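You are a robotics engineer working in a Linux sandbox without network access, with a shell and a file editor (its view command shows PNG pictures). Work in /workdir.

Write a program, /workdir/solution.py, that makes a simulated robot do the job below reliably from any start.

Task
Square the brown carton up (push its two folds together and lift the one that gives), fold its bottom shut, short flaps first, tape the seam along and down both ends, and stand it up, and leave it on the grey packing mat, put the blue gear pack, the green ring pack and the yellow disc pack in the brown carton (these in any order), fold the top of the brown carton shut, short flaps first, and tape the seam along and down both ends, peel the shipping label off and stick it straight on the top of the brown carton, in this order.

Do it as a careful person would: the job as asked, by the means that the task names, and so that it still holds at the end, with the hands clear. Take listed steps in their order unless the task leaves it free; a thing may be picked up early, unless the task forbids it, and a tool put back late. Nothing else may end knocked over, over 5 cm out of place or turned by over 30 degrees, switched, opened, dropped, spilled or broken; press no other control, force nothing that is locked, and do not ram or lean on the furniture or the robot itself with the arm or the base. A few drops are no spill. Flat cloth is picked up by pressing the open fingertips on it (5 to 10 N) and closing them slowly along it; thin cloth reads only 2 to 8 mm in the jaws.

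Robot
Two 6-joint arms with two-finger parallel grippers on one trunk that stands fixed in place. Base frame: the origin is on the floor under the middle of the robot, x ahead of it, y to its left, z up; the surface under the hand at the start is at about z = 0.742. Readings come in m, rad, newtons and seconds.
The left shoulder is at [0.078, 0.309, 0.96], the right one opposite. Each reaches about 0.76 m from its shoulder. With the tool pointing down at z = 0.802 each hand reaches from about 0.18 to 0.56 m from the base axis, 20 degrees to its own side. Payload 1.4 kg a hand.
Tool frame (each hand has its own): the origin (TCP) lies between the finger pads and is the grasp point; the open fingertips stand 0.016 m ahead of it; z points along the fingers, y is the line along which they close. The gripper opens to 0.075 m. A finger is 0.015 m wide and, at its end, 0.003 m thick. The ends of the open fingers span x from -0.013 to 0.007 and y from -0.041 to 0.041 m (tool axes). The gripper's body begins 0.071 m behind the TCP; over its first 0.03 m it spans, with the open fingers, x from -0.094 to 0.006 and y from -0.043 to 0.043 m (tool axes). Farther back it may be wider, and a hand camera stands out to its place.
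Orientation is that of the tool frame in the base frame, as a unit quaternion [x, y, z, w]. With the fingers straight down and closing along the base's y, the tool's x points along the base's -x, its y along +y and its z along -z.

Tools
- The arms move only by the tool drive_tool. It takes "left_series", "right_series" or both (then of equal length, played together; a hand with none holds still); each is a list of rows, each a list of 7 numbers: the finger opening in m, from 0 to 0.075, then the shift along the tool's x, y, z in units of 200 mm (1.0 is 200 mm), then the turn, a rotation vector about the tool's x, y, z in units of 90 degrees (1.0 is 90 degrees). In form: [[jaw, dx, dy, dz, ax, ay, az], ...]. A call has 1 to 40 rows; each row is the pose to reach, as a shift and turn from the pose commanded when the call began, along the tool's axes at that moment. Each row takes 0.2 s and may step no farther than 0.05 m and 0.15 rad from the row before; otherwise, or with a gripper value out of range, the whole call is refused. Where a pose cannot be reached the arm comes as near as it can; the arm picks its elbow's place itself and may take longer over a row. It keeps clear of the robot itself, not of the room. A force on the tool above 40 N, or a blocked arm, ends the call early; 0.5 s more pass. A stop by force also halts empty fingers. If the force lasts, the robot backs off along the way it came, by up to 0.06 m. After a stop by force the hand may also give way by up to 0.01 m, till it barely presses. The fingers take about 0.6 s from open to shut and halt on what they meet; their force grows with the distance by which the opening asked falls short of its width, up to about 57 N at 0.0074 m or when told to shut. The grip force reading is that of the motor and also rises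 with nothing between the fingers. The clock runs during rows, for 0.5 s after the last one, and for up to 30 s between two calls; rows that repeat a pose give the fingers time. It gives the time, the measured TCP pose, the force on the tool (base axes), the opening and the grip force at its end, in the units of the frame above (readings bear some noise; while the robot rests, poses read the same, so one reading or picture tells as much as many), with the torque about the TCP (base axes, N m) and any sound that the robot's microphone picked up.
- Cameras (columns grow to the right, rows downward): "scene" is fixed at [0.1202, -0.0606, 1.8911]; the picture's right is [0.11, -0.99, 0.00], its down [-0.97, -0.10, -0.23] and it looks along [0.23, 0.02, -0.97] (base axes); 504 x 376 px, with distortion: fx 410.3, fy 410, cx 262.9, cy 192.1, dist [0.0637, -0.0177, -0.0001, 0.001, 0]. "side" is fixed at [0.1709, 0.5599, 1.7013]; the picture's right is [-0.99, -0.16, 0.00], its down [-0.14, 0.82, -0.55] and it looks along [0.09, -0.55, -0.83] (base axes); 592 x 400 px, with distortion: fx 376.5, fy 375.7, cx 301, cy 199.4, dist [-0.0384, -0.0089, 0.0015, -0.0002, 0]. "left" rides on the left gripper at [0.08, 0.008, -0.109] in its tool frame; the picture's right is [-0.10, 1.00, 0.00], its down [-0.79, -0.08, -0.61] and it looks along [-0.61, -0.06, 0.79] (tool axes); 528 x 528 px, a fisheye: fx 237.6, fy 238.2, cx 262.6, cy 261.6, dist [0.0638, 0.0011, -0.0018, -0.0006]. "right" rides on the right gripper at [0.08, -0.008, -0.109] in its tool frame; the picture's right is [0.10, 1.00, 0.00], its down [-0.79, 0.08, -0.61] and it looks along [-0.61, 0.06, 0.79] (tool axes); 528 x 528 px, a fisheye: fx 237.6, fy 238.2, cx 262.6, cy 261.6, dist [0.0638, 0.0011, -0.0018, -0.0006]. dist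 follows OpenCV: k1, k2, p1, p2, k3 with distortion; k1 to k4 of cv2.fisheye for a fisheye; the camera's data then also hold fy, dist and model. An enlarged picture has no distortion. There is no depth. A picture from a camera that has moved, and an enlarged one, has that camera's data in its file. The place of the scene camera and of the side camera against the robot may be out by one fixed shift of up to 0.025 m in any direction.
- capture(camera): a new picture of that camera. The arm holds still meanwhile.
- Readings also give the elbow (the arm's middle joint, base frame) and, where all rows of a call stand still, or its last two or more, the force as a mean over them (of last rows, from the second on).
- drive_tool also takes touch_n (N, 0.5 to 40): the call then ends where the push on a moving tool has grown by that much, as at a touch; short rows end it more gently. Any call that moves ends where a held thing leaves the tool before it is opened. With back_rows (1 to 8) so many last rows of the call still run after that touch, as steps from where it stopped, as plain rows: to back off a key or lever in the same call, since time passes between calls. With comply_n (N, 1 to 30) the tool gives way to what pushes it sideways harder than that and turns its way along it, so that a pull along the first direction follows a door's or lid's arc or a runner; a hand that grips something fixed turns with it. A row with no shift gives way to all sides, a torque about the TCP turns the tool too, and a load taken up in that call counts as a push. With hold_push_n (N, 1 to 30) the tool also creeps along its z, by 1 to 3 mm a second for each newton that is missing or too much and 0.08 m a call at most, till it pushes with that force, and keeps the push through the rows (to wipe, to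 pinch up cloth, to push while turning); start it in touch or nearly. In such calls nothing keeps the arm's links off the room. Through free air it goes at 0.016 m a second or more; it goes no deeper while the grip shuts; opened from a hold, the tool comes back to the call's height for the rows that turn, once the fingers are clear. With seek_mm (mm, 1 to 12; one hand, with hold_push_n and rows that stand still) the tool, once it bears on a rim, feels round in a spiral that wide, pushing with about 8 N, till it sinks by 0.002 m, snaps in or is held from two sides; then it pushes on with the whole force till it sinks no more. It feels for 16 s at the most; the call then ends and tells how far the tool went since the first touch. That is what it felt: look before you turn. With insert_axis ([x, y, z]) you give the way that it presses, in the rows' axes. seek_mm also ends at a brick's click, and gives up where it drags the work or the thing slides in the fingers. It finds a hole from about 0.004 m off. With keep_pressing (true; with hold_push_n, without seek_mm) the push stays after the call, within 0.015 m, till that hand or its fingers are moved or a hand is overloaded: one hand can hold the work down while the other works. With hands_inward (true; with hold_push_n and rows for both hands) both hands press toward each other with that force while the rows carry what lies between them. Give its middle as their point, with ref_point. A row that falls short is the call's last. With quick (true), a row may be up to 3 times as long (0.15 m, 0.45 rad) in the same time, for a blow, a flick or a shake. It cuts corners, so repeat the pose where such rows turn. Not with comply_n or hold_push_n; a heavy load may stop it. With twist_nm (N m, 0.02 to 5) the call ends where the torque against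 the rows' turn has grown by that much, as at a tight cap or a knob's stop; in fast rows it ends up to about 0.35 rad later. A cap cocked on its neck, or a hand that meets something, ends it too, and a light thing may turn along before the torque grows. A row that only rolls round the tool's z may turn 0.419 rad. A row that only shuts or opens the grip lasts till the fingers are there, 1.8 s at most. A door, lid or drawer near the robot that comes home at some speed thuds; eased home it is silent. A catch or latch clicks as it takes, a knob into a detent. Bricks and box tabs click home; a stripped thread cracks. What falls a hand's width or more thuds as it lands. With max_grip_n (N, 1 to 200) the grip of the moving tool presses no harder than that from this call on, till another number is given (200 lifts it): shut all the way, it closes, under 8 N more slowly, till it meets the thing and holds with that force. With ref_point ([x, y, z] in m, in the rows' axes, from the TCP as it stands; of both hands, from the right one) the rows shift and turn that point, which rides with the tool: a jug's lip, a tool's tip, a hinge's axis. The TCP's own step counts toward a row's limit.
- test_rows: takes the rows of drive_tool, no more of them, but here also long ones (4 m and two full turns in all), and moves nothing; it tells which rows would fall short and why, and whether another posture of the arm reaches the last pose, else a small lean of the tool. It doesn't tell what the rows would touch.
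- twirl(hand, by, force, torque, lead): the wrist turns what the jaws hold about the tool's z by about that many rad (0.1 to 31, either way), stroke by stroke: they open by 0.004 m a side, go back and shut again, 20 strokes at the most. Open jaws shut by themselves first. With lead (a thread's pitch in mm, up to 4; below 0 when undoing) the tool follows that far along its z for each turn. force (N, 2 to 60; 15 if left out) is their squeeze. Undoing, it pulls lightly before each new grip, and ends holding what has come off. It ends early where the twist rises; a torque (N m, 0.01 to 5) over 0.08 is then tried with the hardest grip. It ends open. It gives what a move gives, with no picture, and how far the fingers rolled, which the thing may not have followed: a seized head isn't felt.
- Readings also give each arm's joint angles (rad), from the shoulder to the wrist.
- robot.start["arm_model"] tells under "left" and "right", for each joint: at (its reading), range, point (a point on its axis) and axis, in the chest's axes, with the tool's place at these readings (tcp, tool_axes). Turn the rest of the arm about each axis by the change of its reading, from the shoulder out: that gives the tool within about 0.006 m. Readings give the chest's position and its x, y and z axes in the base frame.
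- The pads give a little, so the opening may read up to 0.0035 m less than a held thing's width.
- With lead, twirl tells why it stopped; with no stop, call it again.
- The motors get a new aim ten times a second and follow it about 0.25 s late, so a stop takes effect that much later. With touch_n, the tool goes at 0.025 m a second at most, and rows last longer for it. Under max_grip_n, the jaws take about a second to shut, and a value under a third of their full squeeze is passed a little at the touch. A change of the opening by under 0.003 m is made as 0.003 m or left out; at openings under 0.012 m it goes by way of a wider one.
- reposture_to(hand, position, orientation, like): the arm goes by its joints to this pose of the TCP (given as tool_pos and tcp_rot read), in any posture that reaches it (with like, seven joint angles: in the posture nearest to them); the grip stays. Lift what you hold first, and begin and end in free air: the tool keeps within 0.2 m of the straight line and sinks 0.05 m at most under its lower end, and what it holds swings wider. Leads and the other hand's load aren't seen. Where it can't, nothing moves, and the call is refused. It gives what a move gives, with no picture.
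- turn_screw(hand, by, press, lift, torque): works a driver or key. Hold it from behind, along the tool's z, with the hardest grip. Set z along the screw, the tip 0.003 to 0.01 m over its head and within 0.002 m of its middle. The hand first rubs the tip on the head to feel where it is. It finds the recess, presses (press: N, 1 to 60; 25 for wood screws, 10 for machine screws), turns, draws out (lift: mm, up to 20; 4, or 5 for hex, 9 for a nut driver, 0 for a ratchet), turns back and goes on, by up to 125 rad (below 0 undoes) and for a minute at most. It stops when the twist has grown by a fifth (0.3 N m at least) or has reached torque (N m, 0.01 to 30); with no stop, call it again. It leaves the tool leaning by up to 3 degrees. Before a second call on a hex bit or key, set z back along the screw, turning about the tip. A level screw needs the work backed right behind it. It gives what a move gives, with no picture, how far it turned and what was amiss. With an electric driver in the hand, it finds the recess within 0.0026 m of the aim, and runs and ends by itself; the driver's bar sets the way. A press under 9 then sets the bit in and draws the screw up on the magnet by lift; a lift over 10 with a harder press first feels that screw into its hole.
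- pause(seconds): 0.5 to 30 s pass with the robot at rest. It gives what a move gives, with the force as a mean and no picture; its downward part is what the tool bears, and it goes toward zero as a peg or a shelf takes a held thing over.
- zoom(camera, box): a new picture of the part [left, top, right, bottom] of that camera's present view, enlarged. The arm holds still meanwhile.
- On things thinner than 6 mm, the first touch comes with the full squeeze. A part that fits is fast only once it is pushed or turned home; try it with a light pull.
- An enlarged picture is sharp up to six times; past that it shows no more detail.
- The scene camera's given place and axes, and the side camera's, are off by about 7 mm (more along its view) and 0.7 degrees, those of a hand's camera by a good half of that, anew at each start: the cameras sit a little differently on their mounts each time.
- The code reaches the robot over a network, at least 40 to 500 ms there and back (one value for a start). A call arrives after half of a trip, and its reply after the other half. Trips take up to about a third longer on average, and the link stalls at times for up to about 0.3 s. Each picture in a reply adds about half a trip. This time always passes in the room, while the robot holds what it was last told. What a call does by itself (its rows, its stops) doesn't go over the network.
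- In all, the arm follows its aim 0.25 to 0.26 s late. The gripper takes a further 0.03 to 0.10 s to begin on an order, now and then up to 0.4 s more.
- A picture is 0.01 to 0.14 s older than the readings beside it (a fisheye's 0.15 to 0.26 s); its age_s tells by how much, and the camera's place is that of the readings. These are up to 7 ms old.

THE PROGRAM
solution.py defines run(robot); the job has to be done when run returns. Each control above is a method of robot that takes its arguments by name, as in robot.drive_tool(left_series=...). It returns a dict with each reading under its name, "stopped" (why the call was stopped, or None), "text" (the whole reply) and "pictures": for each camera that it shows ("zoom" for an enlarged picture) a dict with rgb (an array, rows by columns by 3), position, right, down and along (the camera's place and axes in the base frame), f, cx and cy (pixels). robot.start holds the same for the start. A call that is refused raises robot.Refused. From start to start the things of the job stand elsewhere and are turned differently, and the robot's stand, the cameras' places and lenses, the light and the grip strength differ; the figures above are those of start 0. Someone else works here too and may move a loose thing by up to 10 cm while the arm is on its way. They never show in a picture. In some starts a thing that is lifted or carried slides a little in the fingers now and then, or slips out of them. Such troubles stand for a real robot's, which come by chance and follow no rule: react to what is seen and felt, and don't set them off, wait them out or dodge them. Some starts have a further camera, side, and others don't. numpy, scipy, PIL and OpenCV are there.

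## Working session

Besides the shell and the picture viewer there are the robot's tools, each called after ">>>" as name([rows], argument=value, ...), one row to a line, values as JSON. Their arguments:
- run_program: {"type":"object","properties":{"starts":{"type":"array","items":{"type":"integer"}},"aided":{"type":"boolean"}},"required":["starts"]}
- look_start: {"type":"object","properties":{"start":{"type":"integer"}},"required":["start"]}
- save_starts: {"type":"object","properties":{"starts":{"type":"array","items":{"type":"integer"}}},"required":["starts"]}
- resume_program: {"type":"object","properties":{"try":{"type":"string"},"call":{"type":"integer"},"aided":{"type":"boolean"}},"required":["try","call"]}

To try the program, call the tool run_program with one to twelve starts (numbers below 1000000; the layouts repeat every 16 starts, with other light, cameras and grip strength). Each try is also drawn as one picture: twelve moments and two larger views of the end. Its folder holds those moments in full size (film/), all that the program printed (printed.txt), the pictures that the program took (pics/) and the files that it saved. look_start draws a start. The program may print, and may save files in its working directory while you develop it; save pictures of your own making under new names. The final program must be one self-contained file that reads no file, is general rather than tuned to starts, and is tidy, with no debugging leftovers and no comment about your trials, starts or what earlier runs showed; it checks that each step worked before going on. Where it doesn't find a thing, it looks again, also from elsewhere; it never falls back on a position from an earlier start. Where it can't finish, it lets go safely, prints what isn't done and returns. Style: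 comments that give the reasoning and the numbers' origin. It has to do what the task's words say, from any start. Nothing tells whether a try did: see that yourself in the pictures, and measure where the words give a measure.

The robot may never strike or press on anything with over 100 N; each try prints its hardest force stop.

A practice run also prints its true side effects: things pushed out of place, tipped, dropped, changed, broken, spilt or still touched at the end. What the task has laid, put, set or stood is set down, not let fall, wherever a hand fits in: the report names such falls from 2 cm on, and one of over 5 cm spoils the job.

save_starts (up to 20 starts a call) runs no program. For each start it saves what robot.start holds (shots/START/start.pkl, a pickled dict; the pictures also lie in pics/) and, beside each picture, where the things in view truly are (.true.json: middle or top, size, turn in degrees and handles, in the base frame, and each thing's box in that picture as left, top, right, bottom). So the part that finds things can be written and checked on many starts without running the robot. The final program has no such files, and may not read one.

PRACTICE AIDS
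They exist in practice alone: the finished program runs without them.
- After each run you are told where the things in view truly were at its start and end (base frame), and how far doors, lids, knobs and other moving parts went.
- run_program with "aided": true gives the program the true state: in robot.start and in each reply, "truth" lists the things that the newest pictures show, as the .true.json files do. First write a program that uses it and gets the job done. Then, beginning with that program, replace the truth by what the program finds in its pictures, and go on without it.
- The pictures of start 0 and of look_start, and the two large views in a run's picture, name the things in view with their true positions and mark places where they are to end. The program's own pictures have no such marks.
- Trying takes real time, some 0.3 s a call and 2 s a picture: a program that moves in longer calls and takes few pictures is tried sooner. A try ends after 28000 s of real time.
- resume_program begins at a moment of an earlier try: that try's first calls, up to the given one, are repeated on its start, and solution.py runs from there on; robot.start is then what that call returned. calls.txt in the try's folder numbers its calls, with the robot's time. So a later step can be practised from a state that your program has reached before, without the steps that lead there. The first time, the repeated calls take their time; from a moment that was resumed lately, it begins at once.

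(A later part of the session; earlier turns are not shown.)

```bash
cd /workdir; sed -n '/lay the gun aside at/,/Trouble/p' runs/099_start17/log.txt | grep -v '^      err' | cut -c1-150 | head -120
```

```text
== lay the gun aside at call 322, t 764, real 1067
  saw 327 carton 0.75 [410 -219 870] yaw -87.0 [87 90 97 91 115 1 -0 1 0] moved [0 -2 -0] [-0.1 0.1 -0.0]
  > carry_by_ends
   plan l carry the carton 1.00 [-83 56 92]
   plan r carry the carton 1.00 [-13 53 160]
    m 328 l[402 -76 845][-1 -0 -3]F[0 0 0] [337 -217 868] -87 t90 rw=87
    m 330 l[404 -97 826][0 0 -2]F[0 0 0] [337 -217 868] -87 t90 rw=87
    m 332 r[417 -360 846][-1 2 -2]F[0 0 0] [337 -217 868] -87 t90 rw=87
    m 334 r[417 -340 827][-0 0 -1]F[0 0 0] [337 -217 868] -87 t90 rw=87
    m 336 l[406 -106 830][1 -1 2]F[0 -1 0] r[416 -331 827][-0 1 -1]F[-0 1 0] [337 -217 868] -87 t90 rw=87
    m 338 l[407 -106 829][3 -1 1]F[0 -5 1] r[417 -331 827][1 1 -1]F[-0 5 1] [337 -217 869] -87 t90 rw=87
    m 340 l[322 -123 905][1 -14 18]F[0 -5 1] r[328 -325 895][-5 11 7]F[-0 5 1] [330 -237 868] -80 t90 rw=87
    m 342 l[410 -114 904][-0 -14 17]F[0 -5 1] r[424 -312 892][-6 13 5]F[-0 5 1] [400 -254 868] -59 t90 rw=87
    m 344 l[409 -113 852][-2 -13 15]F[0 -5 1] r[426 -312 843][-4 14 7]F[-0 5 1] [401 -254 868] -59 t90 rw=87
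    m 346 l[412 -105 844][2 -5 8]F[0 -0 0] r[430 -317 839][-0 8 3]F[-0 0 0] [403 -254 868] -59 t90 rw=87
    m 348 l[408 -68 855][0 1 -1]F[0 -0 0] r[435 -356 857][3 -1 0]F[-0 0 0] [403 -254 868] -59 t90 rw=87
   fits [-0.08 -0.16 0.36 0.77]
  saw 353 carton 0.77 [467 -220 870] yaw -59.0 [88 91 97 91 115 -1 -0 1 1] moved [47 -7 76] [0.1 -0.1 26.0]
  > carry_by_ends
   plan l carry the carton 1.00 [259 55 90]
   plan r carry the carton 0.86 [-44 52 -180] 1:T0#75=17 5:T0#75=17 7:T0#75=17
    m 354 l[393 -97 848][-0 0 -0]F[0 0 0] [403 -254 868] -59 t90 rw=87
    m 356 l[405 -114 827][0 2 -1]F[0 0 0] [403 -254 868] -59 t90 rw=87
    m 358 r[541 -343 846][0 -0 -2]F[0 0 0] [403 -254 868] -59 t90 rw=87
    m 360 r[529 -325 826][-1 -1 -2]F[0 0 0] [403 -254 868] -59 t90 rw=87
    m 362 r[529 -324 825][-1 -0 -4]F[0 0 0] [403 -254 868] -59 t90 rw=87
    m 364 r[532 -325 833][2 -1 2]F[0 0 0] [403 -254 868] -59 t90 rw=87
    m 366 r[527 -322 825][-2 1 -3]F[0 0 0] [403 -254 868] -59 t90 rw=87
    m 368 l[410 -122 831][2 0 3]F[1 -1 0] r[524 -317 825][-2 0 -3]F[-1 1 0] [403 -254 868] -59 t90 rw=87
    m 370 l[410 -122 830][2 0 2]F[3 -4 1] r[525 -316 825][-1 1 -3]F[-3 4 1] [403 -255 868] -58 t90 rw=87
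    m 372 l[339 -167 893][2 -2 6]F[3 -4 1] r[456 -360 885][3 1 -2]F[-3 4 1] [475 -227 813] -60 t88 rw=87
    m 374 l[411 -108 900][1 -8 13]F[0 -5 1] r[427 -316 892][-3 9 5]F[-0 5 1] [498 -200 794] -85 t90 rw=87
    m 376 l[407 -101 844][-4 -2 7]F[0 -5 1] r[436 -322 847][7 3 11]F[-0 5 1] [499 -200 794] -85 t90 rw=87
    m 378 l[408 -101 844][-2 -1 8]F[0 -0 0] r[434 -324 842][4 1 5]F[-0 0 0] [499 -200 794] -85 t90 rw=87
    m 380 l[407 -70 856][-0 -1 -1]F[0 -0 0] r[435 -355 857][2 0 1]F[-0 0 0] [499 -200 794] -85 t90 rw=87
  saw 385 carton 0.81 [420 -213 795] yaw -85.4 [93 1 1 -1 1 91 97 91 116] moved [-0 -1 1] [0.2 -0.3 -0.4]
== stand the carton up at call 385, t 886, real 1249
  saw 388 green pack 0.98 [257 4 754] yaw 6.0 [] moved [2 2 -2] [-0.2 0.0 -0.0]
  saw 391 green pack 0.90 [256 1 753] yaw 6.4 [] moved [-1 -3 -1] [0.0 -0.0 0.5]
  saw 397 green pack 0.80 [8 -0 15] yaw -179.4 [] moved [0 0 -1] [-0.0 1.1 0.2]
  saw 405 green pack 0.94 [275 104 754] yaw -90.6 [] moved [0 4 -1] [0.0 0.0 -0.3]
  saw 408 green pack 1.00 [276 100 756] yaw 89.2 [] moved [1 -4 2] [-0.1 0.0 -0.1]
  saw 416 green pack 0.91 [-3 2 14] yaw -180.0 [] moved [-2 2 -0] [0.0 -0.0 -0.2]
  > lower_pack
   plan r put the green pack in 0.22 [277 1 -4 115] 2:T7#27=3 3:T11#91=-10
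    m 417 r[417 -216 961][1 -1 -0]F[0 0 0] 
  saw 418 green pack 0.91 [-4 1 14] yaw -180.0 [] moved [-1 -0 0] [0.0 -0.0 -0.0]
  saw 419 carton 0.50 [419 -213 795] yaw -85.7 [93 1 2 -1 1 91 97 91 115] moved [-0 1 -0] [0.2 -0.0 -0.3]
   plan r put the green pack in 0.22 [-222 -2 -1 92] 2:T5#27=3 3:T9#91=-6
    m 420 r[418 -210 960][-1 1 -1]F[0 0 0] 
    m 421 r[420 -210 895][1 1 -1]F[0 0 0] 
    m 422 r[425 -209 804][-2 1 -0]F[0 0 0] 
   watch 423 r[-2 1 -0][-2 0 -0] bbf=90 fbf=90 lbf=98 rbf=98 btf=1 ftf=-1 ltf=2 rtf=2 bw=93 lw=87 rw=87
    m 424 r[430 -213 778][0 1 -0]F[0 0 0] 
    m 425 r[430 -212 770][1 2 5]F[0 0 0] 
   >> 426 ['the right forearm leant on something, up to 5 N']
    m 426 r[433 -212 769][4 2 4]F[0 0 0] 
   >> 427 ['the right forearm leant on something, up to 5 N']
    m 427 r[434 -212 769][5 3 4]F[0 0 0] 
    m 428 r[434 -212 826][5 2 1]F[0 0 0] 
    m 429 r[425 -212 962][5 2 -1]F[0 0 0] 
  saw 431 carton 0.61 [420 -213 794] yaw -85.3 [92 1 1 -1 1 91 97 91 116] moved [0 0 -1] [-0.0 -0.1 0.4]
  saw 431 green pack 1.00 [431 -214 764] yaw -86.0 [] moved [-2 -3 -2] [-0.2 0.4 -0.4]
  > push_aside
   plan r push the green pack aside 0.21 [1 -1 8 3] 4:T6#77=4 6:T6#77=5
    m 432 r[392 -217 960][0 0 -1]F[0 0 0] 
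    m 433 r[388 -218 839][-4 -1 -1]F[0 0 0] 
    m 434 r[391 -218 788][-1 0 -1]F[0 0 0] 
    m 435 r[400 -216 767][1 1 1]F[0 0 0] 
    m 436 r[439 -212 767][2 2 -0]F[1 0 0] 
   watch 437 r[2 2 -0][2 2 -1] bbf=90 fbf=90 lbf=90 rbf=90 btf=1 ftf=-2 ltf=2 rtf=2 bw=93 lw=87 rw=87
    m 438 r[433 -213 962][4 1 1]F[0 0 0] 
  saw 440 carton 0.71 [420 -213 795] yaw -85.3 [93 1 0 -1 1 91 97 91 115] moved [0 -0 1] [-0.3 0.3 -0.1]
  saw 440 green pack 1.00 [467 -210 763] yaw -85.1 [] moved [-4 2 -2] [-0.3 -0.0 1.0]
== put the green pack in at call 440, t 1034, real 1443
  saw 442 blue pack 0.95 [414 173 753] yaw -4.7 [] moved [2 -4 -1] [0.1 0.0 0.1]
  saw 445 blue pack 1.00 [414 174 753] yaw -4.7 [] moved [0 1 -0] [0.0 0.2 -0.1]
  saw 451 blue pack 0.98 [0 -1 15] yaw 179.7 [] moved [1 0 -1] [-0.0 0.1 0.1]
  saw 459 blue pack 0.96 [273 25 752] yaw -90.6 [] moved [3 5 -2] [-0.1 0.1 -0.1]
  saw 462 blue pack 1.00 [270 22 754] yaw 89.4 [] moved [-3 -2 3] [-0.0 0.0 0.0]
  saw 470 blue pack 0.96 [-1 2 14] yaw 179.6 [] moved [-1 1 -1] [0.0 0.0 -0.3]
  > lower_pack
   plan r put the blue pack in 0.21 [1 1 -4 0] 2:T7#27=3 3:T11#91=-8
    m 471 r[415 -215 960][-1 -1 -1]F[0 0 0] 
  saw 472 blue pack 0.91 [-1 2 15] yaw 179.5 [] moved [0 0 0] [0.0 -0.1 -0.0]
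  saw 473 carton 0.51 [419 -214 795] yaw -85.1 [92 2 1 -1 1 91 97 91 115] moved [-1 -1 0] [-0.0 -0.0 0.2]
   plan r put the blue pack in 0.22 [201 1 -5 0] 2:T4#27=3 3:T11#91=-7
    m 474 r[414 -216 960][0 -0 -1]F[0 0 0] 
    m 475 r[412 -215 896][-2 -0 0]F[0 0 0] 
    m 476 r[416 -214 898][0 1 2]F[0 0 0] 
    m 477 r[409 -216 803][-2 -1 -1]F[0 0 0] 
   watch 478 r[-2 -1 -1][0 -0 -2] bbf=90 fbf=90 lbf=90 rbf=90 btf=1 ftf=-1 ltf=2 rtf=2 bw=93 lw=87 rw=87
    m 479 r[408 -215 777][-1 -0 -0]F[0 0 0] 
    m 480 r[413 -212 768][4 2 4]F[0 0 0] 
   >> 481 ['the right forearm leant on something, up to 7 N']
    m 481 r[414 -212 768][5 3 4]F[0 0 0] 
   >> 482 ['the right forearm leant on something, up to 11 N']
    m 482 r[414 -211 768][5 3 4]F[0 0 0] 
    m 483 r[413 -212 824][4 2 -0]F[0 0 0] 
    m 484 r[417 -211 960][4 3 -2]F[0 0 0] 
  saw 486 carton 0.67 [420 -213 795] yaw -85.2 [92 1 1 -1 1 91 97 91 116] moved [1 1 -1] [0.3 -0.2 -0.0]
  saw 486 blue pack 1.00 [414 -213 763] yaw 94.5 [] moved [-1 -2 -2] [-0.1 0.0 -0.7]
== put the blue pack in at call 486, t 1138, real 1589
  saw 488 yellow pack 0.87 [422 74 755] yaw 57.0 [] moved [1 -2 1] [0.1 -0.0 0.2]
  saw 491 yellow pack 1.00 [418 74 753] yaw -122.9 [] moved [-3 -0 -2] [0.0 -0.0 0.0]
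  saw 497 yellow pack 0.97 [-0 -2 14] yaw -179.7 [] moved [-1 -2 -0] [-0.0 1.4 0.1]
  saw 506 yellow pack 0.85 [355 125 753] yaw -44.6 [] moved [3 3 -1] [0.0 0.1 0.0]
  saw 509 yellow pack 1.00 [351 125 754] yaw -44.6 [] moved [-3 -1 1] [0.0 -0.0 0.0]
  saw 517 yellow pack 0.88 [-2 0 13] yaw -179.7 [] moved [-1 1 -1] [-0.0 -0.4 0.1]
  > lower_pack
   plan r put the yellow pack in 0.42 [1 3 1 1] 3:T5#75=8
    m 518 r[420 -216 958][-1 0 -3]F[0 0 0] 
  saw 519 yellow pack 0.84 [1 2 12] yaw -179.9 [] moved [3 1 -1] [-0.0 0.8 -0.2]
  saw 520 carton 0.56 [419 -213 795] yaw -85.1 [92 2 1 -1 0 91 97 91 115] moved [-0 -0 0] [-0.2 0.0 0.1]
   plan r put the yellow pack in 0.42 [-1 -4 -1 0] 2:T4#51=7 3:T7#75=8
    m 521 r[418 -210 958][-0 -1 -3]F[0 0 0] 
    m 522 r[417 -210 902][-1 -0 -2]F[0 0 0] 
    m 523 r[407 -212 826][-4 -2 -1]F[0 0 0] 
   watch 524 r[-4 -2 -1][-0 1 0] bbf=90 fbf=90 lbf=90 rbf=90 btf=1 ftf=-1 ltf=2 rtf=2 bw=93 lw=87 rw=87
    m 525 r[411 -210 802][-1 -1 -2]F[0 0 0] 
```

```bash
cd /workdir; wc -l prog/*.py; cat prog/p9_job.py
```

```text
   142 prog/p0_geometry.py
   293 prog/p1_arm.py
   229 prog/p2_drive.py
   374 prog/p3_vision.py
   422 prog/p4_things.py
   221 prog/p5_carton.py
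   181 prog/p6_flaps.py
   172 prog/p7_tape.py
   230 prog/p8_fill.py
   245 prog/p9_job.py
   133 prog/pz_dev.py
  2642 total


# ---------------------------------------------------------------------------------------------------------
# The job
# ---------------------------------------------------------------------------------------------------------
def back_off(rig):
    """After a mishap: takes note of a load that has slipped out, and draws both hands clear."""
    for arm in rig.arms:
        if arm.held and arm.gap < 0.01:
            thing, arm.held, fell = arm.held, None, arm.pose @ arm.load
            thing.pose = flat_pose(*place(fell)[:2], heading(fell[:3, 0]), thing.rest_z)
            rig.things.append(thing)
        if not arm.in_step:
            rig.regain_step(arm)
        with contextlib.suppress(Mishap):
            rig.move({arm: arm.pose}, {arm: 0 * Z}, least=2)
            if not arm.held and arm.gap > 0.001:
                rig.set_jaw(arm, max(arm.gap, 0.025))
            if place(arm.aim)[2] < 1:
                away = hovering(arm.aim @ pose(-0.02 * Z * (not arm.held)), 0.02)
                way = [T for T in (away, hovering(away, 0.04)) if arm.joints(T)[1] > 0.05]
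                rig.move({arm: way or arm.aim}, step=0.012)
    for arm in rig.arms:
        if not arm.held:
            with contextlib.suppress(Mishap):
                rig.park(arm)


class Job:
    """Each step looks, and tells that its goal is reached or else acts once."""

    def __init__(self, robot):
        self.rig = Rig(robot)
        self.carton, self.gun, self.feeder = Carton(), new_gun(), new_feeder()
        self.packs = [new_pack(colour) for colour in ("green", "blue", "yellow")]
        self.views, self.gun_home, self.gun_stand = [], None, None
        self.doubt = None       # about the carton, since it was last seen
        self.count = 0          # of the steps that are done

    def steps(self):
        """What is to be done, how, and in how many rounds at most."""
        def closing(end):
            return [(f"fold the {flap} {end} flap", functools.partial(self.fold, flap), 6)
                    for flap in ("left", "right", "back", "front")] + [(f"tape the {end}", self.tape, 8)]

        return [("find the things", self.survey, 4), ("make room", self.make_room, 6),
                ("slide the flat carton into reach", self.slide, 9), ("square the carton up", self.square, 8), ("stand it on its top", self.stand, 5), *closing("bottom"),
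                ("lay the gun aside", functools.partial(self.leave_gun, False), 4), ("stand the carton up", self.turn_over, 5),
                *((f"put the {pack.name} in", functools.partial(self.stow, pack), 10) for pack in self.packs),
                *closing("top"), ("put the gun back", functools.partial(self.leave_gun, True), 8),
                ("stick the label on", self.label, 4), ("draw the hands clear", self.park, 2)]

    def look(self):
        if self.doubt is not None:
            see_carton(self.rig, self.carton, **self.doubt)
        self.doubt = None

    def goal(self, posture):
        """Where the carton is to be: on the mat, where both hands reach it and the leaflet and the gun leave room."""
        x, y, _ = place(self.rig.mat)
        y = np.clip(-0.12, y + 0.06, y + 0.09)
        if posture == "flat":
            return flat_pose(np.clip(0.49, x - 0.06, x + 0.05), y, -96, MAT_Z) @ pose(X * WIDTH / 2)
        return flat_pose(max(0.42, x - 0.14) if posture == "bottom up" else np.clip(0.42, x - 0.075, x + 0.075), y, -85, MAT_Z)

    def off(self, goal, shift, yaw):
        return (np.abs(place(goal) - place(self.carton.foot))[:2] > shift).any() or abs(
            wrap(self.carton.yaw - heading(goal[:3, 0]))) > yaw

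    def survey(self):
        rig, things = self.rig, [self.carton, self.gun, self.feeder, *self.packs]
        if not self.views:
            self.views = get_bearings(rig)
        missing = [thing for thing in things if thing.share < 0.45 and find_anywhere(thing, self.views, rig.mat) < 0.45]
        note('   found', *(t.name + ' %.2f' % t.share for t in things))  #dev
        if missing:
            for arm in rig.arms:
                around = carry(rig.mat, MAT_POINTS[::4] - 0.25 * MIRROR[arm.name] * Y)
                self.views.append(look_from(rig, arm, around, (0.3, 0.55), avoid=self.views))
            return False
        face_flat_right(self.carton, nearest_views(self.views, place(self.carton.pose), 6))
        report(rig, self.carton, [], (self.carton.pose, 0))  #dev
        rig.things, self.views, self.gun_home = things, [], self.gun.pose
        del rig.boxes["unseen"]
        return True

    def see_pack(self, pack):
        first_of(lambda arm: see(self.rig, pack, [arm], 0.015, 8), self.rig.arms[::1 if pack.pose[1, 3] > 0.13 else -1])

    def make_room(self):
        """Moves a pack that the standing carton would come too near to, for its own sake or for the hand's."""
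        rig, ends = self.rig, [self.goal(posture) for posture in ("bottom up", "upright")]
        space = blend(*ends, 0.5), vec(LENGTH / 2 + 0.005, WIDTH / 2 + 0.005 + norm(place(ends[0]) - place(ends[1])) / 2, 0.18)
        for pack in self.packs:
            gap = box_gaps(carry_spheres(pack.pose, pack.spheres), space).min()
            rig.boxes["carton's space"] = space
            hindered = gap < 0.025 or gap < 0.06 and upright_grips(rig, pack, alike(pack, np.arange(4) / 4)).max() < 0.5
            spots = free_spots(rig, pack) if hindered else None
            del rig.boxes["carton's space"]
            if hindered:
                self.see_pack(pack)
                return bring_pack(rig, pack, spots)
        return True

    def slide(self):
        self.look()
        if not self.off(self.goal("flat"), (0.015, 0.035), 7):
            return True
        self.doubt = dict(shift=0.02, yaw=8, shear=0.5)
        slide_flat(self.rig, self.carton, self.goal("flat"))

    def square(self):
        self.look()
        if 75 < self.carton.angle("shear") < 105:
            return True
        self.doubt = dict(shear=10)
        square_up(self.rig, self.carton)

    def stand(self):
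        self.look()
        if self.carton.standing:
            return True
        self.doubt = dict(shift=0.015, others=[copy.copy(self.carton)])
        stand_up(self.rig, self.carton, self.goal("bottom up"))

    def empty(self):
        return all(inside(self.carton, pack) is None for pack in self.packs)

    def in_place(self):
        """Carries an empty carton back if the work has shifted it."""
        self.look()
        goal = self.goal("upright" if self.carton.form[5] > 45 else "bottom up")
        if self.empty() and not self.rig.right.held and self.off(goal, 0.03, 12):
            self.doubt = dict(shift=0.015)
            drag_carton(self.rig, self.carton, goal)
        return self.doubt is None

    def fold(self, flap):
        self.look()
        if self.carton.angle(flap) > (35 if flap in ("front", "back") else 85 if self.empty() else 72):
            return True
        if self.in_place():
            self.doubt = dict(shift=0.015, yaw=6, scan=[flap])
            if flap in ("front", "back"):
                fold_long_flap(self.rig, self.carton, flap)
            else:
                fold_short_flap(self.rig, self.carton, flap, self.empty())

    def tape(self):
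        rig, gun = self.rig, self.gun
        if not self.in_place():
            return False
        if not rig.right.held:
            rig.park(rig.left)
            see(rig, gun, [rig.right], 0.015, 8)
            if not can_take_gun(rig, gun):
                return move_gun(rig, gun, self.gun_home, False)
            self.gun_stand = gun.pose if self.gun_stand is None else self.gun_stand
            pick_up(rig, rig.right, gun, gun.pose @ WORKING_GRIP, HANDLE_OPENING, HANDLE_WIDTH)
        self.doubt = dict(shift=0.015, yaw=6)
        taping = Taping(rig, self.carton)
        taping.begin()
        taping.finish()
        return True

    def leave_gun(self, at_home):
        rig, gun = self.rig, self.gun
        if rig.right.held:
            put_gun_down(rig, self.gun_stand)
        if at_home:
            see(rig, gun, [rig.right], 0.015, 8)
            miss = twist_between(gun.pose, self.gun_home)
            if norm(miss[:2]) > 0.02 or abs(miss[5]) > math.radians(12):
                return move_gun(rig, gun, self.gun_home, True)
        return True

    def turn_over(self):
        self.look()
        if self.carton.form[5] > 45:
            return True
        self.doubt = dict(shift=0.015, yaw=6, others=[copy.copy(self.carton)])
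        carry_by_ends(self.rig, self.carton, self.goal("upright"), over=True)

    def stow(self, pack):
        rig, carton, (first, second, _) = self.rig, self.carton, self.packs
        if not self.in_place():
            return False
        at = inside(carton, pack)
        if at is not None:
            if pack is not first or abs(at[1]) > WIDTH / 2 - pack.halves[0, 1] - 0.007:
                return True
            push_aside(rig, carton, pack, np.sign(at[1]))
        else:
            if not rig.right.held:
                self.see_pack(pack)
                likes = alike(pack, np.arange(4) / 4)
                free = upright_grips(rig, pack, likes)
                if free.max() < 0.4:
                    return bring_pack(rig, pack, free_spots(rig, pack))
                rig.park(rig.left)
                take_pack(rig, rig.right, pack, likes[free.argmax()], pack_grip(pack))
            across = 0.008 if pack is first else -0.008 * np.sign(inside(carton, first)[1])
            top = FLOOR if pack in (first, second) else inside(carton, second)[2] + second.halves[0, 2]
            lower_pack(rig, carton, across, top)
        look_inside(rig, carton, [pack])

    def label(self):
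        rig = self.rig
        self.look()
        see(rig, self.feeder, [rig.left])
        labelling = first_of(lambda arm: Labelling(rig, arm, self.feeder, self.carton), rig.arms)
        labelling.peel()
        mark(self, 'peeled')  #dev
        labelling.stick()
        labelling.smooth()
        return True

    def park(self):
        for arm in self.rig.arms:
            self.rig.park(arm, OPEN)
        return True

    def achieve(self, what, step, rounds):
        for _ in range(rounds):
            try:
                if step():
                    return True
            except Mishap as mishap:
                print(f"Trouble with the step '{what}': {mishap}.")
                back_off(self.rig)
        return False

    def work(self):
        for what, step, rounds in self.steps()[self.count:]:
            if not self.achieve(what, step, rounds):
                print("Not done:", "; ".join(what for what, _, _ in self.steps()[self.count:]))
                return
            self.count += 1
            mark(self, what)  #dev
            if self.count == STOP[0]: return  #dev
        print("The job is done.")


def run(robot):
    Job(robot).work()
```

```bash
cd /workdir; cat prog/p5_carton.py
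```

```text
# ---------------------------------------------------------------------------------------------------------
# Handling the carton
# ---------------------------------------------------------------------------------------------------------
def see_carton(rig, carton, shift=0.008, yaw=4, shear=3, scan=(), others=()):
    views = see(rig, carton, rig.arms, shift, yaw, np.r_[shear, np.full(8, 2)], scan, others)
    if carton.standing and carton.pose[1, 0] > 0:       # the front is the long wall that faces the robot
        vars(carton).update(vars(carton.half_turned()))
    return views


def pinch(rig, arm, way):
    """Closes on a flap at the second pose of the way, from where the hand waits at the first."""
    arm.point, opening = 0 * Z, arm.jaw
    rig.move({arm: way[1]}, step=0.012, rest=1)
    rig.set_jaw(arm, 0, max_grip_n=200)
    if not 0.0005 < arm.gap < 0.007:        # the card reads about 0.003
        rig.set_jaw(arm, opening)
        rig.move({arm: way[0]})
        raise Mishap("the flap wasn't caught")


def slide_flat(rig, carton, goal):
    """Takes the flat carton between two fingertips, by its folds or its flaps' edges, and slides it toward the
    goal, turning it by 40 degrees at most. Pressed on from above, it would stick to the mat."""
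    by = np.clip(wrap(heading(goal[:3, 0]) - carton.yaw), -40, 40)
    quarters = round((carton.yaw + by / 2 + 90) / 90)
    rightward, forward = (turn(Z, -90 * quarters) @ v for v in (X, Y))
    half = LONG_CREASE + FLAP if quarters % 2 else (LENGTH + WIDTH) / 2
    flanks = np.array([(x, y, -1) for x in (0, -1) for y in (-0.47, 0.47)]).T      # the shut fingers' edges

    def grip(arm, feet, offset):
        inward = -MIRROR[arm.name] * rightward
        spot = offset * forward - half * inward
        low = spot[0] < -0.1        # the right part of the flat stands 5 mm off the mat
        spot[2] = 0 if low else 0.0055
        track = np.vstack([carry(feet[0], spot - 0.016 * inward + [0.035 * Z, 0 * Z]), carry(feet, spot)])
        normals = axes(feet) @ inward

        def make(azimuth, tilt, roll):
            R = attitude(heading(track[4] - ARM_BASE[arm.name]) + azimuth, tilt, roll)
            points = leading(R, normals[2])
            rise = rise_of(R, points)
            # The tip has to meet the low edge with its very end, or with a flank that doesn't hang over it.
            square = ((normals[::4] @ R @ flanks / (R @ flanks)[:, 2:]).max((1, 2)) < 0.3) & (rise < 0.0045 - 0.0025 * low)
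            return only(square, holding(track + rise[:, None, None] * Z, R[:, None], points[:, None])), points

        return *rig.plan(arm, "slide the carton", make, [(-110, 0, 110), (5, 30, 55), (-180, 180)],
                         dict.fromkeys((0, 1, 4, 6), {}), gap=0, but=["carton"], beside=FAR_AWAY), normals, 3 * normals - 1.5 * low * Z

    def plan(option):
        end = flat_pose(*place(goal)[:2] + (0, option[0]), carton.yaw + by, MAT_Z)
        feet = blend(carton.foot, end, np.linspace(0, 1, 5)[:, None])
        # No corner may swing into the leaflet's foot, 0.19 m behind the mat's middle and to the right of it.
        corners = carry(inverse(rig.mat) @ feet @ inverse(carton.foot), carton.corners())
        excess = np.where(corners[..., 1] < 0.05, corners[..., 0] - 0.18, 0).max(1)
        feet = shifted(feet, -np.outer(np.maximum(excess - max(excess[0], 0), 0), X))
        return {arm: grip(arm, feet, option[1]) for arm in rig.arms}, feet[-1]

    grips, end = first_of(plan, list(itertools.product((0, -0.025, 0.025), (0, -0.045, 0.045, -0.09, 0.09))))
    for arm, (way, arm.point, _, _) in grips.items():
        rig.travel(arm, way[0], 0)
        rig.settle(arm, way[1], step=0.012)
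    rig.move({arm: shifted(way[2], 0.003 * normals[0]) for arm, (way, _, normals, _) in grips.items()},
             {arm: pushes[0] * Z for arm, (_, _, _, pushes) in grips.items()}, step=0.005)
    rig.move({arm: way[2:] for arm, (way, _, _, _) in grips.items()},
             {arm: pushes for arm, (_, _, _, pushes) in grips.items()}, step=0.01, least=3, rest=2)
    note('   lag', *(fmt(arm.where() - carry(arm.aim, arm.point)) + fmt(arm.force, 1) for arm in grips), level=2)  #dev
    rig.move({arm: shifted(way[-1], np.array([0 * Z, -0.01 * normals[-1], 0.04 * Z - 0.01 * normals[-1]]))
              for arm, (way, _, normals, _) in grips.items()}, {arm: np.zeros((3, 3)) for arm in grips}, least=2)
    carton.lay(*place(end)[:2], carton.yaw + by, False)


def square_up(rig, carton):
    """The lower long flap stands 4 mm proud of the short flap above it. The left fingertip pins that ledge
    while the right hand pushes the right fold in and lifts it. The creases spring back by about 50 degrees,
    so the walls are led on to their stop at 135."""
    left, right = rig.arms
    shear = carton.form[0]
    wall = carton.foot @ pose(-X * WIDTH / 2 * cosd(shear))     # under the middle of the front wall
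    ledge = -SHORT_CREASE - FLAP
    swept = wall @ pose((-0.1, 0, 0.08)), vec(0.2, -ledge, 0.07)        # by the rising flaps

    def make_pin(along, azimuth, tilt, roll):
        # The tip slides in just over the lower flap, till it has pushed the edge of the upper one on by 3 mm.
        R = attitude(carton.yaw + azimuth, tilt, roll)
        points = leading(R, wall[:3, 1])
        spots = np.c_[along, 0 * along + ledge, 0.0045 + rise_of(R, points)]
        track = spots[:, None] + [(0, -0.018, 0.025), (0, -0.014, 0), (0, 0.003, 0)]
        return holding(carry(wall, track), R[:, None], points[:, None]), points

    pin, left.point = rig.plan(left, "pin the carton", make_pin,
                               [(-0.03, 0.015, 0.022), (45, 65, 85), (35, 50, 56), (-105, -90, -75)],
                               {0: {}, 1: {}, 2: {"touched": [swept]}}, gap=0, but=["carton"], beside=FAR_AWAY)

    # The lower one of the open right fingers slips under the fold and follows the right wall round its crease.
    angles = np.linspace(max(shear - 10, 0), 138, 15)
    radius = WIDTH - 0.012 - 0.0002 * np.minimum(angles, 90)
    arc = np.c_[LENGTH / 2 + radius * cosd(angles), 0 * angles, 0.003 + radius * sind(angles)]
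    arc = np.vstack([arc[0] + (0.04, 0, 0.025), arc[0] + X * 0.035, arc])
    # Each of the four creases resists with some 0.2 N m more once it has yielded.
    pushes = np.interp(angles, (20, 90), (0, 5))[:, None] * np.c_[-sind(angles), 0 * angles, cosd(angles)]

    def make_lift(across, azimuth, tilt, side):
        side = np.where(side > 0, 1, -1)
        lower = np.outer(side, Y) * (OPEN / 2 + 0.0015) + TIP
        R = attitude(carton.yaw + azimuth, tilt, 90 * side)
        return holding(carry(wall, across[:, None, None] * Y + arc), R[:, None], lower[:, None]), lower

    lift, right.point = rig.plan(right, "lift the fold", make_lift,
                                 [(-0.04, -0.025, 0.04), (110, 135, 160), (35, 45, 55), (-1, 1)],
                                 {0: {"but": ()}, 1: {}, 2: {}, 11: {}, 16: {}}, gap=OPEN, but=["carton"],
                                 beside=left.spheres(left.joints(pin[2])[0], 0))
    rig.travel(right, lift[0], OPEN)
    rig.travel(left, pin[0], 0)
    rig.settle(left, pin[1], step=0.012)
    rig.shift(left, place(pin[2]) - place(pin[1]), step=0.004)
    rig.move({left: shifted(pin[2], -Z * 0.002)}, {left: 2 * wall[:3, 1] - 8 * Z}, least=4, rest=1)
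    rig.settle(right, lift[1], step=0.012)
    pushes = pushes @ axes(wall).T
    rig.move({right: lift[2:7]}, {right: pushes[:5]}, step=0.005)
    rig.move({right: lift[7:]}, {right: pushes[5:]}, step=0.008, rest=6)
    watch(rig, right, left)  #dev
    back = [k for k in range(13, -1, -1) if angles[k] > 65]
    rig.move({right: lift[2:][back]}, {right: 0 * Z}, step=0.012)
    rig.move({left: [pin[2], pin[0]], right: [right.aim, shifted(right.aim, wall[:3, 0] * 0.03)]},
             {left: np.zeros((2, 3))}, least=2)
    carton.pose = shifted(carton.pose, wall[:3, 0] * WIDTH / 2 * (cosd(84) - cosd(shear)))
    carton.form = carton.posed(shear=84).form


def stand_up(rig, carton, goal):
    """The right hand pinches the upper long flap, carries the lying carton to the goal and swings it up onto its
    far end. The wrist can't make the whole quarter turn, so the hand begins ahead of the flap. In the air the
    carton's weight bends that flap by some 11 degrees; it lands on its front edge and is tipped upright on that."""
    arm = rig.right
    edge = vec(0, -WIDTH / 2 - THICK, -LONG_CREASE - (THICK / 2 if carton.form[5] > 45 else FLAP))
    angles, lifts = vec(0, 15, 35, 55, 70, 70, 80, 90), vec(0, 0.02, 0.035, 0.035, 0.03, 0, 0, 0)
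    edges = blend(carton.foot @ pose(-Y * edge[2]), goal @ pose(Y * edge[1]), vec(0, 0.05, 0.4, 0.8, 1, 1, 1, 1)[:, None])
    poses = edges @ pose(np.outer(lifts, Z), turn(X, 90 - angles)) @ pose(-edge)
    crease = vec(WIDTH / 2 * cosd(carton.form[0]), WIDTH / 2 + THICK / 2, LONG_CREASE)
    level = carton.pose @ pose(crease, turn(X, carton.form[3]))

    def make(along, height, swing, ahead, behind, side):
        grips = pose(np.c_[along, 0 * along, height], turn(Y, swing) @ turn(Z, (side > 0) * 180) @ DOWN)
        leads = (np.outer(ahead, (1, 0.8, 0.4, 0, 0, 0, 0, 0)) - np.outer(behind, (0, 0, 0, 0, 0, 0, 0.4, 1))
                 + (0, 3, 8, 12, 11, 8, 3, 0))
        ways = poses @ pose(crease, turn(X, -leads)) @ grips[:, None]
        first, back = pose(place(level @ grips), axes(ways[:, 0])), (FLAP + 0.026 - height)[:, None]
        return [np.concatenate([shifted(first, back * level[:3, 2])[:, None], first[:, None], ways,
                                shifted(ways[:, -1], back * (Z - 0.5 * goal[:3, 1]))[:, None]], 1)]

    way, = rig.plan(arm, "stand the carton up", make,
                    [(-0.05, 0.01, 0.07), (0.03, 0.042, 0.055), (-25, 0, 45), (15, 22, 32), (0, 2, 14), (-1, 1)],
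                    {0: {}, 1: {"but": ()}, 3: {}, 6: {}, 9: {}, 10: {}}, gap=0.06, but=["carton"], beside=FAR_AWAY)
    arm.point = 0 * Z
    rig.park(rig.left)
    rig.travel(arm, way[0], 0.06)
    pinch(rig, arm, way)
    rig.move({arm: way[2:7]}, step=0.012, rest=2)
    watch(rig, arm)  #dev
    rig.move({arm: way[7:-1]}, step=0.008, rest=2)
    watch(rig, arm)  #dev
    rig.set_jaw(arm, 0.04)
    rig.move({arm: way[-1]})
    carton.lay(*place(goal)[:2], heading(goal[:3, 0]), True)


def carry_by_ends(rig, carton, goal, over=False):
    """Two fingertips squeeze the end walls, and the carton hangs between them as on an axle while they carry it to
    the goal. To turn it `over`, the axle lies under its centre of mass: tipped past its legs' edge and lifted, it
    swings round by itself."""
    axle = carton.pose @ pose(Z * (-0.042 if over else 0.038))
    height = place(axle)[2] - MAT_Z
    lifted, landed = (0.145, LONG_CREASE + THICK / 2 + 0.042) if over else (height + 0.02, height)

    def grip(arm, frames):
        inward = -MIRROR[arm.name] * X
        walls = frames @ pose(-inward * (LENGTH / 2 + THICK))
        track = np.concatenate([walls[:1] @ pose(0.02 * Z - 0.03 * inward), walls, walls[-1:] @ pose(0.02 * Z - 0.03 * inward)])

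        def make(azimuth, tilt, roll):
            R = attitude(heading(inward) + azimuth, tilt, roll)
            points = leading(R, inward)
            return track @ holding(0 * Z, R, points)[:, None], points

        checks = {k: {"touched": [(frames[np.clip(k - 1, 0, len(frames) - 1)], vec(LENGTH / 2 + THICK, 0.125, 0.125))]}
                  for k in (0, 1, -4 % len(track), -2 % len(track), -1 % len(track))}
        return *rig.plan(arm, "carry the carton", make, [(-55, 0, 55), (40, 55, 80), (-180, 180)], checks,
                         gap=0, but=["carton"], beside=FAR_AWAY), axes(walls) @ inward

    def plan(side):
        edge = vec(0, side * (WIDTH / 2 + THICK), -height)
        tipped = axle @ pose(edge - turn(X, -side * np.linspace(0, 45 * over, 4)) @ edge)
        up = pose(np.r_[place(tipped[-1])[:2], MAT_Z + lifted], axes(axle))
        frames = np.array([*tipped, up, hovering(goal, lifted), hovering(goal, landed)])
        return {arm: grip(arm, frames) for arm in rig.arms}

    grips = first_of(plan, (-1, 1))

    def lead(part, squeeze, **options):
        rig.move({arm: way[1:-1][part] for arm, (way, _, _) in grips.items()},
                 {arm: squeeze * (inward[part] + 0.12 * Z) for arm, (_, _, inward) in grips.items()}, **options)

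    for arm, (way, arm.point, inward) in grips.items():
        rig.travel(arm, way[0], 0)
        rig.settle(arm, shifted(way[1], -0.008 * inward[0]), 0.002, step=0.012)
    lead(0, 1, step=0.004)
    lead(0, 5, least=3, rest=2)
    lead(slice(1, 5), 5, step=0.01, least=2)
    swung(rig)  #dev
    lead(5, 5, step=0.01, rest=10)
    swung(rig)  #dev
    lead(6, 5, step=0.005, rest=2)
    swung(rig, 1)  #dev
    lead(6, 0, least=3)
    rig.move({arm: way[-1] for arm, (way, _, _) in grips.items()}, step=0.01)
    if over:
        carton.form = np.r_[180 - carton.form[0], carton.form[[7, 6, 5, 8, 3, 2, 1, 4]]]
    carton.lay(*place(goal)[:2], heading(goal[:3, 0]), True)
```

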